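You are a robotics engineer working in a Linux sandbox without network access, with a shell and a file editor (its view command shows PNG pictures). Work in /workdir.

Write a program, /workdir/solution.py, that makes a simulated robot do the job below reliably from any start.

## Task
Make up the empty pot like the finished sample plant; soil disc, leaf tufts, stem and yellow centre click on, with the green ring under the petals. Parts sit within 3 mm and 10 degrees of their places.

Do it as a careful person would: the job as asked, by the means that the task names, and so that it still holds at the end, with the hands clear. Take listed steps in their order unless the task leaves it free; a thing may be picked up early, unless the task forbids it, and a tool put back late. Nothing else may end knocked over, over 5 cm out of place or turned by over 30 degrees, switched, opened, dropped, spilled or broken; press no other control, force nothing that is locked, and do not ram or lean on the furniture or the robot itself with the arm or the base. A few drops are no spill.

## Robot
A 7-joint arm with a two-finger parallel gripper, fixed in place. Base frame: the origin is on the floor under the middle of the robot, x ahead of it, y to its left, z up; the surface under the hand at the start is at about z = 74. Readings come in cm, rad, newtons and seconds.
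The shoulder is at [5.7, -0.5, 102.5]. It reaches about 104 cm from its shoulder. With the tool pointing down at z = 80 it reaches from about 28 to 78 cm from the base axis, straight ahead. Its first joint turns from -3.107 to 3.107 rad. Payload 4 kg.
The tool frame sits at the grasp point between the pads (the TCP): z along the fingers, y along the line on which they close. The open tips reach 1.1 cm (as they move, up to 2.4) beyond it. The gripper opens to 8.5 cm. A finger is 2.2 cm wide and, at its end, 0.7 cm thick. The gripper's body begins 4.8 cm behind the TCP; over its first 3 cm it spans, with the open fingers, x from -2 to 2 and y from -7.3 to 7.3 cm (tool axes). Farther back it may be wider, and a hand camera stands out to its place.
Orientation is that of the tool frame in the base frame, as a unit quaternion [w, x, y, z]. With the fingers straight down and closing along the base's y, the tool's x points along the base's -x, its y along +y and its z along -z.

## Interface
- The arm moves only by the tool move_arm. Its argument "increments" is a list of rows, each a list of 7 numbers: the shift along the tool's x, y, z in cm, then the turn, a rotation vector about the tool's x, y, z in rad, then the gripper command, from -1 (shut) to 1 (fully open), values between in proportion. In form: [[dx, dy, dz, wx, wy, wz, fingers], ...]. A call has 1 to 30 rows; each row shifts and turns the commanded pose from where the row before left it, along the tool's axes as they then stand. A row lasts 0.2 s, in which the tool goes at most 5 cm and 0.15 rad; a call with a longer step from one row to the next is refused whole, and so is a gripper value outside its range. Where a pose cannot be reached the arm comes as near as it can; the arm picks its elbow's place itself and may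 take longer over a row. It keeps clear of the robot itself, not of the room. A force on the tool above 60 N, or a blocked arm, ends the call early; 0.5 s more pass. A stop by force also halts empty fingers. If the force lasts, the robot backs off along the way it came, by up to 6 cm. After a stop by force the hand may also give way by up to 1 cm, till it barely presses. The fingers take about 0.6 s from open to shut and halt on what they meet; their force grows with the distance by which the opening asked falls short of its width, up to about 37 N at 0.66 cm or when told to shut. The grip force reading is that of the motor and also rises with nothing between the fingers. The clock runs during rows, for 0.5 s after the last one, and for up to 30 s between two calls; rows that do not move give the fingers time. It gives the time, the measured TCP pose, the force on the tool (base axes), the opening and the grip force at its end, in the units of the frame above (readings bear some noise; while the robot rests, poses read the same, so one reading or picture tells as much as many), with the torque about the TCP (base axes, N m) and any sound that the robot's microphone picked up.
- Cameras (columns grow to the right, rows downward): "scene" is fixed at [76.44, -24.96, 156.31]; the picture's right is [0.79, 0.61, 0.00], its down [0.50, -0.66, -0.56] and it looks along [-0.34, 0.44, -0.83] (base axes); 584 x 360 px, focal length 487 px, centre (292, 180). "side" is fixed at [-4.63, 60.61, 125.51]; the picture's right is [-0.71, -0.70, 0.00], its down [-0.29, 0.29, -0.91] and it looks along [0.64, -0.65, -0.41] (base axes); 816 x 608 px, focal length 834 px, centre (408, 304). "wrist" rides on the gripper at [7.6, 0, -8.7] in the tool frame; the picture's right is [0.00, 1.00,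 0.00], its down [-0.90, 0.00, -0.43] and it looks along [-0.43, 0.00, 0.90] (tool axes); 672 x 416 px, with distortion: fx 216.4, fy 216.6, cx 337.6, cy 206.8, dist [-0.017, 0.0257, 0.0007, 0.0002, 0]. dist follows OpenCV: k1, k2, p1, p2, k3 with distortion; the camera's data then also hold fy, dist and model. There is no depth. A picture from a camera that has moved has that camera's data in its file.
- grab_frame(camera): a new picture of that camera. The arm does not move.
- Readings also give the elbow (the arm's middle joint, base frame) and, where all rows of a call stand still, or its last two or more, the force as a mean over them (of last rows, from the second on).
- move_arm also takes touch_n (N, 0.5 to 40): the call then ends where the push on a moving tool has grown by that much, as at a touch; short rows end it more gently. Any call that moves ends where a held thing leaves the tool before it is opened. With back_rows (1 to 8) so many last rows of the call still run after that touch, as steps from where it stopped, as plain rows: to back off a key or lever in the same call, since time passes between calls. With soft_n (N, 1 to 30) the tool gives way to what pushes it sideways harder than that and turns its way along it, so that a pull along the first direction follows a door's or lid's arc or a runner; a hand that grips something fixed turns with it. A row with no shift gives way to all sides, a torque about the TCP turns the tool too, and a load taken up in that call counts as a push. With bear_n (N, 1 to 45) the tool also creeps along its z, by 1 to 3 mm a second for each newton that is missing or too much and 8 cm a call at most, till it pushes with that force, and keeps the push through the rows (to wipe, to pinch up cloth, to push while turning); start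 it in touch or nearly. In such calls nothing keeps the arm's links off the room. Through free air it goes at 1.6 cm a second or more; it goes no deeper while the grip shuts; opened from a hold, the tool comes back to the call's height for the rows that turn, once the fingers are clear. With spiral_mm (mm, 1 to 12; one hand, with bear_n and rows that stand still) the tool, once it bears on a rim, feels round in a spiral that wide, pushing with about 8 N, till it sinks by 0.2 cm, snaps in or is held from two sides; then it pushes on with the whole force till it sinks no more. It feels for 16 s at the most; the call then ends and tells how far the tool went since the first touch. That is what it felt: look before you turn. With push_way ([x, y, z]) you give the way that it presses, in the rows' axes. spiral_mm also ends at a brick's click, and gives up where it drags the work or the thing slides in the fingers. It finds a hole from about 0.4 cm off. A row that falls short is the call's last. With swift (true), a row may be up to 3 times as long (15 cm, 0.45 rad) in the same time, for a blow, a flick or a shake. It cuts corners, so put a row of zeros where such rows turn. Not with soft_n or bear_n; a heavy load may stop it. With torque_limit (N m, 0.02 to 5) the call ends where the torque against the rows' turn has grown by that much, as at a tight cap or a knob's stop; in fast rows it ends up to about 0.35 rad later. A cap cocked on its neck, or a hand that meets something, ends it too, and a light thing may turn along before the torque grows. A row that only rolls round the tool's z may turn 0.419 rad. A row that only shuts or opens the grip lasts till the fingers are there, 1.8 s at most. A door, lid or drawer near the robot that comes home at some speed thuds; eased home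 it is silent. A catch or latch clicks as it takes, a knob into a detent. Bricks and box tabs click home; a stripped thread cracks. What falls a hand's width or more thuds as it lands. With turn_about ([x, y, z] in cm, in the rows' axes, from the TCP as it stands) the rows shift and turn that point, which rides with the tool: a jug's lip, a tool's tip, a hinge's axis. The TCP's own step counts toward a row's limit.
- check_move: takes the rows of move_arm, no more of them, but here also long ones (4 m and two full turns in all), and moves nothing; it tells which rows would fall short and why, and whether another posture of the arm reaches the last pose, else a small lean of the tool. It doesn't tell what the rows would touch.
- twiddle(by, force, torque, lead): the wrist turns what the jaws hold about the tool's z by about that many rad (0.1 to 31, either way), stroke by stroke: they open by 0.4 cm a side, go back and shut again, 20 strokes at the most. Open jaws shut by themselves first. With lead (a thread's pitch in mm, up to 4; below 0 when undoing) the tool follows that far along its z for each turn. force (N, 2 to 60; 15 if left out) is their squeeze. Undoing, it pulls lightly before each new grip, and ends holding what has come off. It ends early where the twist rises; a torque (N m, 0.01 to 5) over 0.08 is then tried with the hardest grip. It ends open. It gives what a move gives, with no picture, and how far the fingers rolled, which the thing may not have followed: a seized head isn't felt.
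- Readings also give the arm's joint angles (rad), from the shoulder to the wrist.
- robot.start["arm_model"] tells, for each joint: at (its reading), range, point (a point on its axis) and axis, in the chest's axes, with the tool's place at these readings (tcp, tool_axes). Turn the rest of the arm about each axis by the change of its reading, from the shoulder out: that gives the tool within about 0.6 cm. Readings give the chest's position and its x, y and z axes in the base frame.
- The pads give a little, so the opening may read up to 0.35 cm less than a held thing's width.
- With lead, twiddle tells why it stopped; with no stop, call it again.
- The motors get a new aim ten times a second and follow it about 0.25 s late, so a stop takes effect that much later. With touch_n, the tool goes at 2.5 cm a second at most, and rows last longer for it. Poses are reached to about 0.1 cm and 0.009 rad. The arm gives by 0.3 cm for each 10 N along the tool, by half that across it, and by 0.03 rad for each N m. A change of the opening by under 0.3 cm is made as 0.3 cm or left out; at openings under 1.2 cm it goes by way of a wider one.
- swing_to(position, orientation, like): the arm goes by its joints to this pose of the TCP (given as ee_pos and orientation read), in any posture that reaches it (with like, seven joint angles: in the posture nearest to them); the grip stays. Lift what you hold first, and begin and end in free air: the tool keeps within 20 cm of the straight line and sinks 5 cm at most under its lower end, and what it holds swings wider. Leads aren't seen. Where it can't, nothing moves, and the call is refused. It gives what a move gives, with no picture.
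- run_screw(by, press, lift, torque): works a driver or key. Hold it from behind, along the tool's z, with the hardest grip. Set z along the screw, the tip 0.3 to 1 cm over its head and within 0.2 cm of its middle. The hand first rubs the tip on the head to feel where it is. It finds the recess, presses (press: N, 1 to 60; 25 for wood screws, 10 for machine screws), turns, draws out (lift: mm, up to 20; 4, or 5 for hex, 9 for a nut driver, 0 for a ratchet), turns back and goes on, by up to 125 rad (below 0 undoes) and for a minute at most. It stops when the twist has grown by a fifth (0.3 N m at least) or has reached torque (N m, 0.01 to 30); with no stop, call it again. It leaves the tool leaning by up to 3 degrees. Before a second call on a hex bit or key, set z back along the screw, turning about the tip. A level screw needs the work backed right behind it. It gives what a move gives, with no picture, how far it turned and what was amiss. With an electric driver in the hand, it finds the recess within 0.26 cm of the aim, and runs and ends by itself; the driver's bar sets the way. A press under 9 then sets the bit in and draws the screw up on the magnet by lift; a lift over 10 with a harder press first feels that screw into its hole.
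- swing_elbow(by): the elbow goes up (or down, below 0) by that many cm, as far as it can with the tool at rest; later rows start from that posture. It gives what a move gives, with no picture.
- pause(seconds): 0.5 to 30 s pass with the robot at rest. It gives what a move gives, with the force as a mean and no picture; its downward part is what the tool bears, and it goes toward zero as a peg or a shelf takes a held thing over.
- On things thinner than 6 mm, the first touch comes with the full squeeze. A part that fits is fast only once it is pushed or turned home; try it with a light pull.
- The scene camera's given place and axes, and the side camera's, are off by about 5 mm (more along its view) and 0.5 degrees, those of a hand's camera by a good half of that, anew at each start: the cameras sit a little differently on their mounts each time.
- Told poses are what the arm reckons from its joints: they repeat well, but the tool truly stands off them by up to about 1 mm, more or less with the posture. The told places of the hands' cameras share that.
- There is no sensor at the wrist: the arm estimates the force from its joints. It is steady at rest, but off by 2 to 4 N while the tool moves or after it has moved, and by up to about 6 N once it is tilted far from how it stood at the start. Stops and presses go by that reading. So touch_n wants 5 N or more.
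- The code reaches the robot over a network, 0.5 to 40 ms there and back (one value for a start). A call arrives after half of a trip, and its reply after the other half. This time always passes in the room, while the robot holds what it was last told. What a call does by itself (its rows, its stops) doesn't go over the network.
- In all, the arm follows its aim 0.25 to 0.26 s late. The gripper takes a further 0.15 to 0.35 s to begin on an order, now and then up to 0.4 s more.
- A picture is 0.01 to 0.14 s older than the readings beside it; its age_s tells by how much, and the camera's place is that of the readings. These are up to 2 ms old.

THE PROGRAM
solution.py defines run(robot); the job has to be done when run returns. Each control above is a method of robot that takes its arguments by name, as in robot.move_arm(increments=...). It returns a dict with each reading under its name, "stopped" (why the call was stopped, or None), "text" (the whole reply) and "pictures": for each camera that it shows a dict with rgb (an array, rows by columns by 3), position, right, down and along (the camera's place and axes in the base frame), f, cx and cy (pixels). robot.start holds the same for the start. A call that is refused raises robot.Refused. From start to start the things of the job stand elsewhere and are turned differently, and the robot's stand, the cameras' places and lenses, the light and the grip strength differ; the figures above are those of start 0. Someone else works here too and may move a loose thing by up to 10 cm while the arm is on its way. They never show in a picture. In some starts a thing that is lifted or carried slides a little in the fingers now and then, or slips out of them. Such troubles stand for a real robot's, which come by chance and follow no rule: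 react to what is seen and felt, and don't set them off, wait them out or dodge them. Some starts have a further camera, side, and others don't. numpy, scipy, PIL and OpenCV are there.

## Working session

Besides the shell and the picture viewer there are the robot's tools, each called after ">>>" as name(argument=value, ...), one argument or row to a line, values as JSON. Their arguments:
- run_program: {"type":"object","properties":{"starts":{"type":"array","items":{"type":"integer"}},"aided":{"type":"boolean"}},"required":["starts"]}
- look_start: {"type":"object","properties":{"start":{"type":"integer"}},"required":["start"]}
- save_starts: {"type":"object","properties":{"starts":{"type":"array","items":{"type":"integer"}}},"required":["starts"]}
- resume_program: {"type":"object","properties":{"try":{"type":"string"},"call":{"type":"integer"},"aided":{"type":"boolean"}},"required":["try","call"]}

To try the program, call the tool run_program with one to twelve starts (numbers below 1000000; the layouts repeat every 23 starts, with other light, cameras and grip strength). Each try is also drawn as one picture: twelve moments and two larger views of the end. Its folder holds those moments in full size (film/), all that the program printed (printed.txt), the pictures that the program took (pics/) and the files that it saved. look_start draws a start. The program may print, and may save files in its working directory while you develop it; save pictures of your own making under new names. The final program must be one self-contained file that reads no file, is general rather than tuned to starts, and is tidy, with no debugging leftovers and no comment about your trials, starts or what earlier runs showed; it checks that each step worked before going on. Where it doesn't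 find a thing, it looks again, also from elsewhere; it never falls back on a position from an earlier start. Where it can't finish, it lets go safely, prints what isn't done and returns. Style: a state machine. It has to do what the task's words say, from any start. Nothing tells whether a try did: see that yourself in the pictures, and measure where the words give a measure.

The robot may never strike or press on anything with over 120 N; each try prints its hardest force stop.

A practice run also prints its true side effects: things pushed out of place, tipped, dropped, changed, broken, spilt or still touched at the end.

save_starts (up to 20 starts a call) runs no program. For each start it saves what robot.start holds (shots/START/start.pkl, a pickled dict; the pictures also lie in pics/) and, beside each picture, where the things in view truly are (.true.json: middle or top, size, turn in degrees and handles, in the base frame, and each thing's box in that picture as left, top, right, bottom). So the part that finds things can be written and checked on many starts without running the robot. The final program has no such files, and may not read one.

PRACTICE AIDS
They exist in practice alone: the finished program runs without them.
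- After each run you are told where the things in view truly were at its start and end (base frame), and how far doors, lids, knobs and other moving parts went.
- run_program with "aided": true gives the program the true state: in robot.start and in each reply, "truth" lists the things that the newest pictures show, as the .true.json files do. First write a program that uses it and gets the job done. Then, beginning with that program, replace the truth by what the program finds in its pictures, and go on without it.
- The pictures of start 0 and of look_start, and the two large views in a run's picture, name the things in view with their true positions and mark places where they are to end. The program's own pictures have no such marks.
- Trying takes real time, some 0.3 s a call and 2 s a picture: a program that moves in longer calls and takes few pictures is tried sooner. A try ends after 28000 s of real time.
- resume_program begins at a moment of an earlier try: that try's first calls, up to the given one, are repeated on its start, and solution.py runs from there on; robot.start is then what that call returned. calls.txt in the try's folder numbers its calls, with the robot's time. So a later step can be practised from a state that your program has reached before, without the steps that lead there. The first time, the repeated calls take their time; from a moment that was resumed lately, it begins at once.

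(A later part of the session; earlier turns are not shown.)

>>> run_program(
  starts=[28,31,33,34,37,38,40,29,30,32],
  aided=true,
)

```text
start 28: the program ran to its end; ended at 542 s after 365 calls; force stops 0; side effects: none; picture: runs/022_start28/film.png
truly, at the start (base frame, cm): empty flower pot middle [57.1, 14.9, 78.6], turned -7.0 degrees; sepal ring middle [49.3, -5.2, 75.4], turned -31.0 degrees; petal ring middle [46.1, 9.4, 74.9], turned 150.0 degrees; soil disc middle [41.5, 20.3, 75.7], turned -173.0 degrees; leaf tuft middle [70.5, -1.6, 78.7], turned 9.0 degrees; leaf tuft middle [64.3, 28.0, 78.7], turned 33.0 degrees; leaf tuft middle [63.2, 41.6, 78.7], turned 31.0 degrees; leaf tuft middle [54.4, 31.1, 78.7], turned 14.0 degrees; flower stem middle [62.4, 3.8, 81.2], turned -90.0 degrees; flower centre middle [65.5, -5.9, 75.8], turned -114.0 degrees; tennis ball middle [55.9, -16.7, 78.6], turned 90.0 degrees; blue odds dish middle [55.9, -16.7, 76.0], turned -90.0 degrees
truly, at the end (base frame, cm): empty flower pot middle [57.1, 14.9, 78.6], turned -7.0 degrees; sepal ring middle [57.1, 14.9, 93.8], turned -8.0 degrees; petal ring middle [57.1, 14.9, 95.1], turned 18.0 degrees; soil disc middle [57.1, 14.9, 82.5], turned -166.0 degrees; leaf tuft middle [54.6, 16.4, 85.4], turned 159.0 degrees; leaf tuft middle [58.6, 17.4, 85.4], turned 60.0 degrees; leaf tuft middle [55.6, 12.3, 85.4], turned -120.0 degrees; leaf tuft middle [59.6, 13.4, 85.4], turned -47.0 degrees; flower stem middle [57.1, 14.9, 89.6], turned -75.0 degrees; flower centre middle [57.1, 14.9, 96.1], turned -95.0 degrees; plant kit board middle [63.4, 14.3, 74.8], turned -90.0 degrees; tennis ball middle [55.9, -16.7, 78.6], turned 90.0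 degrees
[67] grasp: the part slipped out of the fingers
[259] the green ring did not go in
[365] the plant is made up
clock 541.6 calls 365 cpu 50

start 31: the program ran to its end; ended at 426 s after 293 calls; force stops 0; side effects: none; picture: runs/022_start31/film.png
truly, at the start (base frame, cm): empty flower pot middle [64.0, 5.1, 78.6], turned -90.0 degrees; sepal ring middle [62.6, -6.8, 75.4], turned -69.0 degrees; petal ring middle [50.3, -13.3, 74.8], turned 65.0 degrees; soil disc middle [51.4, 4.8, 76.5], turned -155.0 degrees; leaf tuft middle [74.0, 10.4, 78.7], turned -82.0 degrees; leaf tuft middle [65.1, 21.6, 78.7], turned 82.0 degrees; leaf tuft middle [67.4, 30.6, 78.7], turned -49.0 degrees; leaf tuft middle [53.9, 28.1, 78.7], turned -49.0 degrees; flower stem middle [67.4, -5.4, 81.2], turned -90.0 degrees; flower centre middle [71.9, -15.9, 75.8], turned -146.0 degrees; plant kit board middle [68.5, 5.1, 74.8], turned -90.0 degrees
truly, at the end (base frame, cm): empty flower pot middle [64.0, 5.1, 78.6], turned -90.0 degrees; sepal ring middle [64.0, 5.1, 93.8], turned -18.0 degrees; petal ring middle [64.0, 5.1, 95.1], turned 65.0 degrees; soil disc middle [64.0, 5.1, 82.5], turned -173.0 degrees; leaf tuft middle [66.3, 3.3, 85.4], turned -135.0 degrees; leaf tuft middle [65.8, 7.4, 85.4], turned 120.0 degrees; leaf tuft middle [61.7, 6.9, 85.4], turned 64.0 degrees; leaf tuft middle [62.2, 2.8, 85.4], turned 153.0 degrees; flower stem middle [64.0, 5.1, 89.6], turned -53.0 degrees; flower centre middle [64.0, 5.1, 96.1], turned -125.0 degrees
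[293] the plant is made up
clock 426.5 calls 293 cpu 40

start 33: the program ran to its end; ended at 422 s after 290 calls; force stops 0; side effects: none; picture: runs/022_start33/film.png
truly, at the start (base frame, cm): empty flower pot middle [51.5, -1.2, 78.6], turned 146.0 degrees; sepal ring middle [54.9, -21.7, 75.4], turned -65.0 degrees; petal ring middle [35.2, -10.0, 74.8], turned -25.0 degrees; soil disc middle [54.1, 12.5, 76.6], turned -78.0 degrees; leaf tuft middle [66.9, -20.9, 78.7], turned -77.0 degrees; leaf tuft middle [64.4, 8.0, 78.7], turned 88.0 degrees; leaf tuft middle [63.2, 30.1, 78.7], turned 79.0 degrees; leaf tuft middle [40.1, 18.3, 77.8], turned 161.0 degrees; flower stem middle [62.9, -11.5, 81.2], turned -90.0 degrees; flower centre middle [66.6, -12.9, 75.8], turned -128.0 degrees; plant kit board middle [63.9, -1.0, 74.8], turned -90.0 degrees
truly, at the end (base frame, cm): empty flower pot middle [51.5, -1.1, 78.6], turned 148.0 degrees; sepal ring middle [51.5, -1.2, 93.8], turned -21.0 degrees; petal ring middle [51.5, -1.2, 95.1], turned -1.0 degrees; soil disc middle [51.5, -1.1, 82.5], turned -90.0 degrees; leaf tuft middle [49.4, -3.2, 85.4], turned 153.0 degrees; leaf tuft middle [53.6, -3.2, 85.4], turned 28.0 degrees; leaf tuft middle [49.4, 0.9, 85.4], turned -175.0 degrees; leaf tuft middle [53.6, 0.9, 85.4], turned 177.0 degrees; flower stem middle [51.5, -1.1, 89.6], turned -75.0 degrees; flower centre middle [51.5, -1.1, 96.1], turned -116.0 degrees; plant kit board middle [63.9, -1.0, 74.8], turned -90.0 degrees
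[290] the plant is made up
clock 421.7 calls 290 cpu 38

start 34: the program ran to its end; ended at 515 s after 353 calls; force stops 0; side effects: none; picture: runs/022_start34/film.png
truly, at the start (base frame, cm): empty flower pot middle [64.1, 11.8, 78.6], turned 149.0 degrees; sepal ring middle [56.9, -7.6, 75.4], turned 21.0 degrees; petal ring middle [47.6, 13.1, 74.8], turned 80.0 degrees; soil disc middle [59.9, 26.6, 76.6], turned -78.0 degrees; leaf tuft middle [67.2, 35.6, 78.7], turned -176.0 degrees; leaf tuft middle [78.0, 16.4, 78.7], turned -8.0 degrees; leaf tuft middle [66.7, 43.8, 78.7], turned -140.0 degrees; leaf tuft middle [48.5, 40.0, 77.8], turned -51.0 degrees; flower stem middle [68.7, 2.6, 81.2], turned -90.0 degrees; flower centre middle [76.0, 0.0, 75.8], turned 154.0 degrees
truly, at the end (base frame, cm): empty flower pot middle [64.1, 11.8, 78.6], turned 150.0 degrees; sepal ring middle [64.1, 11.8, 93.8], turned 48.0 degrees; petal ring middle [64.1, 11.8, 95.1], turned 129.0 degrees; soil disc middle [64.1, 11.8, 82.5], turned -78.0 degrees; leaf tuft middle [66.6, 10.2, 85.4], turned 125.0 degrees; leaf tuft middle [65.7, 14.3, 85.4], turned 35.0 degrees; leaf tuft middle [62.5, 9.3, 85.4], turned 58.0 degrees; leaf tuft middle [61.7, 13.4, 85.4], turned 53.0 degrees; flower stem middle [64.1, 11.8, 89.6], turned -48.0 degrees; flower centre middle [64.1, 11.8, 96.1], turned 164.0 degrees
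[353] the plant is made up
clock 514.6 calls 353 cpu 38

start 37: the program ran to its end; ended at 457 s after 313 calls; force stops 0; side effects: none; picture: runs/022_start37/film.png
truly, at the start (base frame, cm): empty flower pot middle [56.3, 12.9, 78.6], turned -4.0 degrees; sepal ring middle [59.6, 27.2, 75.4], turned 124.0 degrees; petal ring middle [47.5, -2.9, 74.8], turned -3.0 degrees; soil disc middle [38.6, 23.6, 75.7], turned 6.0 degrees; leaf tuft middle [66.7, 11.3, 78.7], turned 129.0 degrees; leaf tuft middle [72.9, 28.7, 78.7], turned -89.0 degrees; leaf tuft middle [66.7, 32.2, 78.7], turned -127.0 degrees; leaf tuft middle [63.0, 41.1, 78.7], turned 87.0 degrees; flower stem middle [67.9, -1.5, 81.2], turned -90.0 degrees; flower centre middle [70.5, 1.4, 75.8], turned 119.0 degrees; plant kit board middle [68.9, 9.0, 74.8], turned -90.0 degrees
truly, at the end (base frame, cm): empty flower pot middle [56.1, 13.0, 78.6], turned -3.0 degrees; sepal ring middle [56.1, 12.9, 93.8], turned 107.0 degrees; petal ring middle [56.1, 13.0, 95.1], turned 14.0 degrees; soil disc middle [56.1, 13.0, 82.5], turned 17.0 degrees; leaf tuft middle [57.4, 15.6, 85.4], turned 175.0 degrees; leaf tuft middle [54.7, 10.4, 85.4], turned 131.0 degrees; leaf tuft middle [58.7, 11.6, 85.4], turned -170.0 degrees; leaf tuft middle [53.5, 14.3, 85.4], turned -151.0 degrees; flower stem middle [56.1, 13.0, 89.6], turned -73.0 degrees; flower centre middle [56.1, 13.0, 96.1], turned 133.0 degrees
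[44] the soil disc did not go in
[313] the plant is made up
clock 457.4 calls 313 cpu 37

start 38: the program ran to its end; ended at 414 s after 284 calls; force stops 0; side effects: none; picture: runs/022_start38/film.png
truly, at the start (base frame, cm): empty flower pot middle [59.4, -1.0, 78.6], turned -90.0 degrees; sepal ring middle [39.2, -2.6, 74.5], turned -51.0 degrees; petal ring middle [56.3, -17.2, 75.7], turned -27.0 degrees; soil disc middle [45.9, 11.2, 76.4], turned 172.0 degrees; leaf tuft middle [69.3, -11.4, 78.7], turned -69.0 degrees; leaf tuft middle [66.9, 11.6, 78.7], turned -47.0 degrees; leaf tuft middle [67.5, 23.7, 78.7], turned -46.0 degrees; leaf tuft middle [50.7, 29.9, 78.7], turned -154.0 degrees; flower stem middle [62.9, -11.5, 81.2], turned -90.0 degrees; flower centre middle [63.9, -23.2, 75.8], turned -137.0 degrees; plant kit board middle [63.9, -1.0, 74.8], turned -90.0 degrees
truly, at the end (base frame, cm): empty flower pot middle [59.4, -1.0, 78.6], turned -89.0 degrees; sepal ring middle [59.4, -1.0, 93.8], turned -51.0 degrees; petal ring middle [59.4, -1.0, 95.1], turned -4.0 degrees; soil disc middle [59.4, -1.0, 82.5], turned 180.0 degrees; leaf tuft middle [61.5, -3.1, 85.4], turned -99.0 degrees; leaf tuft middle [61.5, 1.1, 85.4], turned -17.0 degrees; leaf tuft middle [57.3, -3.1, 85.4], turned 163.0 degrees; leaf tuft middle [57.3, 1.1, 85.4], turned -48.0 degrees; flower stem middle [59.4, -1.0, 89.6], turned -61.0 degrees; flower centre middle [59.4, -1.0, 96.1], turned -138.0 degrees; plant kit board middle [63.9, -1.0, 74.8], turned -90.0 degrees
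[284] the plant is made up
clock 413.6 calls 284 cpu 37

start 40: the program ran to its end; ended at 507 s after 375 calls; force stops 0; side effects: none; picture: runs/022_start40/film.png
truly, at the start (base frame, cm): empty flower pot middle [59.0, 0.9, 78.6], turned 92.0 degrees; sepal ring middle [45.1, -10.4, 74.5], turned 26.0 degrees; petal ring middle [54.0, -16.9, 75.7], turned 149.0 degrees; soil disc middle [46.5, 6.4, 76.4], turned -80.0 degrees; leaf tuft middle [73.7, -0.4, 78.7], turned -10.0 degrees; leaf tuft middle [63.8, 12.5, 78.7], turned 56.0 degrees; leaf tuft middle [67.2, 22.3, 78.7], turned 44.0 degrees; leaf tuft middle [53.0, 27.0, 78.7], turned 85.0 degrees; flower stem middle [62.9, -16.5, 81.2], turned -90.0 degrees; flower centre middle [72.5, 4.9, 75.8], turned -48.0 degrees; plant kit board middle [63.9, -6.0, 74.8], turned -90.0 degrees
truly, at the end (base frame, cm): empty flower pot middle [59.0, 0.9, 78.6], turned 91.0 degrees; sepal ring middle [59.0, 0.9, 93.8], turned 42.0 degrees; petal ring middle [59.0, 0.9, 95.1], turned -177.0 degrees; soil disc middle [59.0, 0.9, 82.5], turned -91.0 degrees; leaf tuft middle [61.0, -1.2, 85.4], turned -56.0 degrees; leaf tuft middle [61.1, 3.0, 85.4], turned 84.0 degrees; leaf tuft middle [57.0, 3.1, 85.4], turned 165.0 degrees; leaf tuft middle [56.8, -1.1, 85.4], turned -82.0 degrees; flower stem middle [59.0, 0.9, 89.6], turned -83.0 degrees; flower centre middle [59.0, 0.9, 96.1], turned -47.0 degrees; plant kit board middle [63.9, -6.0, 74.8], turned -90.0 degrees
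[212] the stem did not go in
[259] the stem did not go in
[375] the plant is made up
clock 507.0 calls 375 cpu 35

start 29: the program ran to its end; ended at 540 s after 381 calls; force stops 0; side effects: none; picture: runs/022_start29/film.png
truly, at the start (base frame, cm): empty flower pot middle [50.1, 1.6, 78.3], turned -118.0 degrees; sepal ring middle [45.7, -8.7, 74.5], turned 9.0 degrees; petal ring middle [45.6, -17.7, 74.8], turned -90.0 degrees; soil disc middle [48.9, 19.5, 76.2], turned 123.0 degrees; leaf tuft middle [78.0, -8.3, 78.7], turned 129.0 degrees; leaf tuft middle [76.8, -1.4, 78.7], turned -70.0 degrees; leaf tuft middle [74.5, 21.8, 78.7], turned -117.0 degrees; leaf tuft middle [62.4, 12.7, 78.7], turned -170.0 degrees; flower stem middle [67.9, -11.5, 81.2], turned -90.0 degrees; flower centre middle [65.6, 0.7, 75.8], turned 125.0 degrees
truly, at the end (base frame, cm): empty flower pot middle [47.8, 1.6, 77.7], turned -117.0 degrees; sepal ring middle [47.8, 1.6, 92.9], turned 73.0 degrees; petal ring middle [47.8, 1.6, 94.2], turned -59.0 degrees; soil disc middle [47.8, 1.6, 81.6], turned 93.0 degrees; leaf tuft middle [45.8, -0.6, 84.5], turned 11.0 degrees; leaf tuft middle [49.7, 3.7, 84.5], turned 5.0 degrees; leaf tuft middle [45.6, 3.5, 84.5], turned -16.0 degrees; leaf tuft middle [50.0, -0.4, 84.5], turned 134.0 degrees; flower stem middle [47.8, 1.6, 88.7], turned -73.0 degrees; flower centre middle [47.8, 1.6, 95.2], turned 127.0 degrees
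[46] missed the soil disc
[381] the plant is made up
clock 539.6 calls 381 cpu 38

start 30: the program ran to its end; ended at 795 s after 520 calls; force stops 0; side effects: none; picture: runs/022_start30/film.png
truly, at the start (base frame, cm): empty flower pot middle [63.9, 3.3, 78.6], turned 6.0 degrees; sepal ring middle [55.7, -18.4, 74.9], turned -91.0 degrees; petal ring middle [58.3, -6.9, 75.7], turned -5.0 degrees; soil disc middle [59.0, 35.2, 76.6], turned -140.0 degrees; leaf tuft middle [77.5, -11.8, 78.7], turned -87.0 degrees; leaf tuft middle [75.1, 1.1, 78.7], turned -61.0 degrees; leaf tuft middle [76.2, 34.3, 78.7], turned -151.0 degrees; leaf tuft middle [69.0, 26.3, 78.7], turned -8.0 degrees; flower stem middle [72.3, -7.2, 81.2], turned -91.0 degrees; flower centre middle [76.9, -3.9, 75.8], turned 92.0 degrees
truly, at the end (base frame, cm): empty flower pot middle [63.8, 3.3, 78.6], turned 7.0 degrees; sepal ring middle [63.9, 3.2, 93.8], turned 134.0 degrees; petal ring middle [59.2, -3.0, 75.7], turned 121.0 degrees; soil disc middle [63.8, 3.3, 82.5], turned -176.0 degrees; leaf tuft middle [66.0, 1.3, 85.4], turned -113.0 degrees; leaf tuft middle [65.8, 5.5, 85.4], turned -27.0 degrees; leaf tuft middle [61.6, 5.2, 85.4], turned -16.0 degrees; leaf tuft middle [61.9, 1.1, 85.4], turned -168.0 degrees; flower stem middle [63.8, 3.3, 89.6], turned -87.0 degrees; flower centre middle [76.9, -4.0, 75.8], turned 92.0 degrees
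[269] the leaf tuft did not go in
[410] aim: the part slipped out of the fingers
[430] grasp: no free way to take the petal ring
[449] grasp: no free way to take the petal ring
[468] grasp: no free way to take the petal ring
[487] grasp: no free way to take the petal ring
[506] grasp: no free way to take the petal ring
[519] not done: petal ring, yellow centre
clock 794.9 calls 520 cpu 56

start 32: the program ran to its end; ended at 750 s after 430 calls; force stops 0; side effects: none; picture: runs/022_start32/film.png
truly, at the start (base frame, cm): empty flower pot middle [61.6, 5.4, 78.6], turned -142.0 degrees; sepal ring middle [65.8, -24.4, 75.4], turned 27.0 degrees; petal ring middle [50.9, -16.1, 74.8], turned 32.0 degrees; soil disc middle [59.6, 30.8, 76.6], turned 1.0 degrees; leaf tuft middle [79.7, -5.0, 78.7], turned 38.0 degrees; leaf tuft middle [77.5, 17.2, 78.7], turned 180.0 degrees; leaf tuft middle [71.4, 27.3, 78.7], turned 97.0 degrees; leaf tuft middle [43.8, 16.7, 77.8], turned -14.0 degrees; flower stem middle [72.9, -11.5, 81.2], turned -90.0 degrees; flower centre middle [78.4, 7.8, 75.8], turned 59.0 degrees
truly, at the end (base frame, cm): empty flower pot middle [61.3, 5.5, 78.6], turned -144.0 degrees; sepal ring middle [65.8, -24.4, 75.4], turned 27.0 degrees; petal ring middle [50.9, -16.1, 74.8], turned 32.0 degrees; soil disc middle [61.3, 5.5, 82.5], turned 3.0 degrees; leaf tuft middle [63.5, 3.5, 85.4], turned -7.0 degrees; leaf tuft middle [63.3, 7.7, 85.4], turned -130.0 degrees; leaf tuft middle [59.4, 3.3, 85.4], turned -61.0 degrees; leaf tuft middle [59.1, 7.4, 85.4], turned 95.0 degrees; flower stem middle [61.3, 5.5, 89.6], turned 176.0 degrees; flower centre middle [78.4, 7.8, 75.8], turned 59.0 degrees; white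 odds dish middle [68.4, 49.0, 75.1], turned -90.0 degrees; plant kit board middle [73.9, -1.0, 74.8], turned -90.0 degrees
[45] the soil disc did not go in
[252] aim: the part slipped out of the fingers
[319] inspect: the arm fell short of its goal
[328] survey: the arm fell short of its goal
[336] survey: the arm fell short of its goal
[344] survey: the arm fell short of its goal
[352] survey: the arm fell short of its goal
[361] survey: the arm fell short of its goal
[370] survey: the arm fell short of its goal
[378] survey: the arm fell short of its goal
[386] survey: the arm fell short of its goal
[394] survey: the arm fell short of its goal
[402] survey: the arm fell short of its goal
[411] survey: the arm fell short of its goal
[420] survey: the arm fell short of its goal
[429] survey: the arm fell short of its goal
[429] not done: green ring, petal ring, yellow centre
[430] give_up: the arm fell short of its goal
clock 750.1 calls 430 cpu 47
```

```bash
cd /workdir && ls && wc -l src/* && python3 summ2.py 022
```

```text
__pycache__
ba.pkl
ba.py
base.py
brief.py
build.py
calib.pkl
calib0.py
col.pkl
col.py
crop.py
ds.py
ed.py
geo.py
lg.sh
lib.py
pad.py
pics
runs
rv.py
sheet.py
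shots
shp.py
sol_v1_dev.py
solution.py
src
start0
summ.py
summ2.py
tfind.py
v
xp.py
   98 src/a_head.py
   60 src/b_hand.py
  173 src/c_vision.py
  134 src/d_parts.py
   56 src/dev_tail.py
  114 src/e_fit.py
  185 src/f_find.py
  206 src/g_arm.py
  631 src/h_job.py
 1657 total
022_start28 fitted 9 taps 1 1 1 1 1 1 2 1 1 | snaps 15 15 15 16 13 15 16 | side stem 2.1 centre 2.5 | #67:grasp: the part slipped out of the fingers; #259:the green ring did not go in; #259:flat; #301:flat
022_start29 fitted 9 taps 1 1 1 1 1 2 1 1 1 | snaps 16 18 18 15 13 16 14 | side stem 2.0 centre 1.7 | #46:missed the soil disc; #131:flat; #181:flat; #230:flat
022_start30 fitted 7 taps 1 1 1 1 15 1 1 0 0 | snaps 15 17 17 17 15 13 | side stem 1.3 centre 0.0 | #96:flat; #174:flat; #269:the leaf tuft did not go in; #269:flat; #349:flat; #410:aim: the part slipped out of the fingers; #430:grasp: no free way to take the petal ring; #449:grasp: no free way to take the petal ring; #468:grasp: no free way to take the petal ring; #487:grasp: no free way to take the petal ring; #506:grasp: no free way to take the petal ring; #519:not done: petal ring, yellow centre
022_start31 fitted 9 taps 1 1 1 2 1 1 1 1 1 | snaps 15 16 15 16 15 14 16 | side stem 2.8 centre 2.5 | 
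022_start32 fitted 6 taps 2 2 1 1 1 1 0 0 0 | snaps 16 15 16 15 16 15 | side stem 1.3 centre 0.0 | #45:the soil disc did not go in; #77:flat; #127:flat; #202:flat; #252:aim: the part slipped out of the fingers; #282:flat; #319:inspect: the arm fell short of its goal; #328:survey: the arm fell short of its goal; #336:survey: the arm fell short of its goal; #344:survey: the arm fell short of its goal; #352:survey: the arm fell short of its goal; #361:survey: the arm fell short of its goal; #370:survey: the arm fell short of its goal; #378:survey: the arm fell short of its goal; #386:survey: the arm fell short of its goal; #394:survey: the arm fell short of its goal; #402:survey: the arm fell short of its goal; #411:survey: the arm fell short of its goal; #420:survey: the arm fell short of i
022_start33 fitted 9 taps 1 1 1 1 1 1 1 2 1 | snaps 14 16 16 16 15 16 17 | side stem 1.0 centre 1.6 | 
022_start34 fitted 9 taps 1 1 1 1 1 3 2 1 1 | snaps 16 15 15 15 11 13 15 | side stem 3.0 centre 4.0 | #64:flat; #112:flat; #159:flat
022_start37 fitted 9 taps 2 1 1 1 1 1 1 1 2 | snaps 15 16 12 16 15 15 16 | side stem 1.5 centre 1.3 | #44:the soil disc did not go in; #131:flat
022_start38 fitted 9 taps 1 1 1 1 1 1 1 1 1 | snaps 16 15 13 13 11 14 14 | side stem 2.9 centre 4.0 | 
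022_start40 fitted 9 taps 1 1 1 1 1 4 1 1 1 | snaps 15 14 13 16 13 14 13 | side stem 3.6 centre 2.9 | #212:the stem did not go in; #212:flat; #259:the stem did not go in; #259:flat
```

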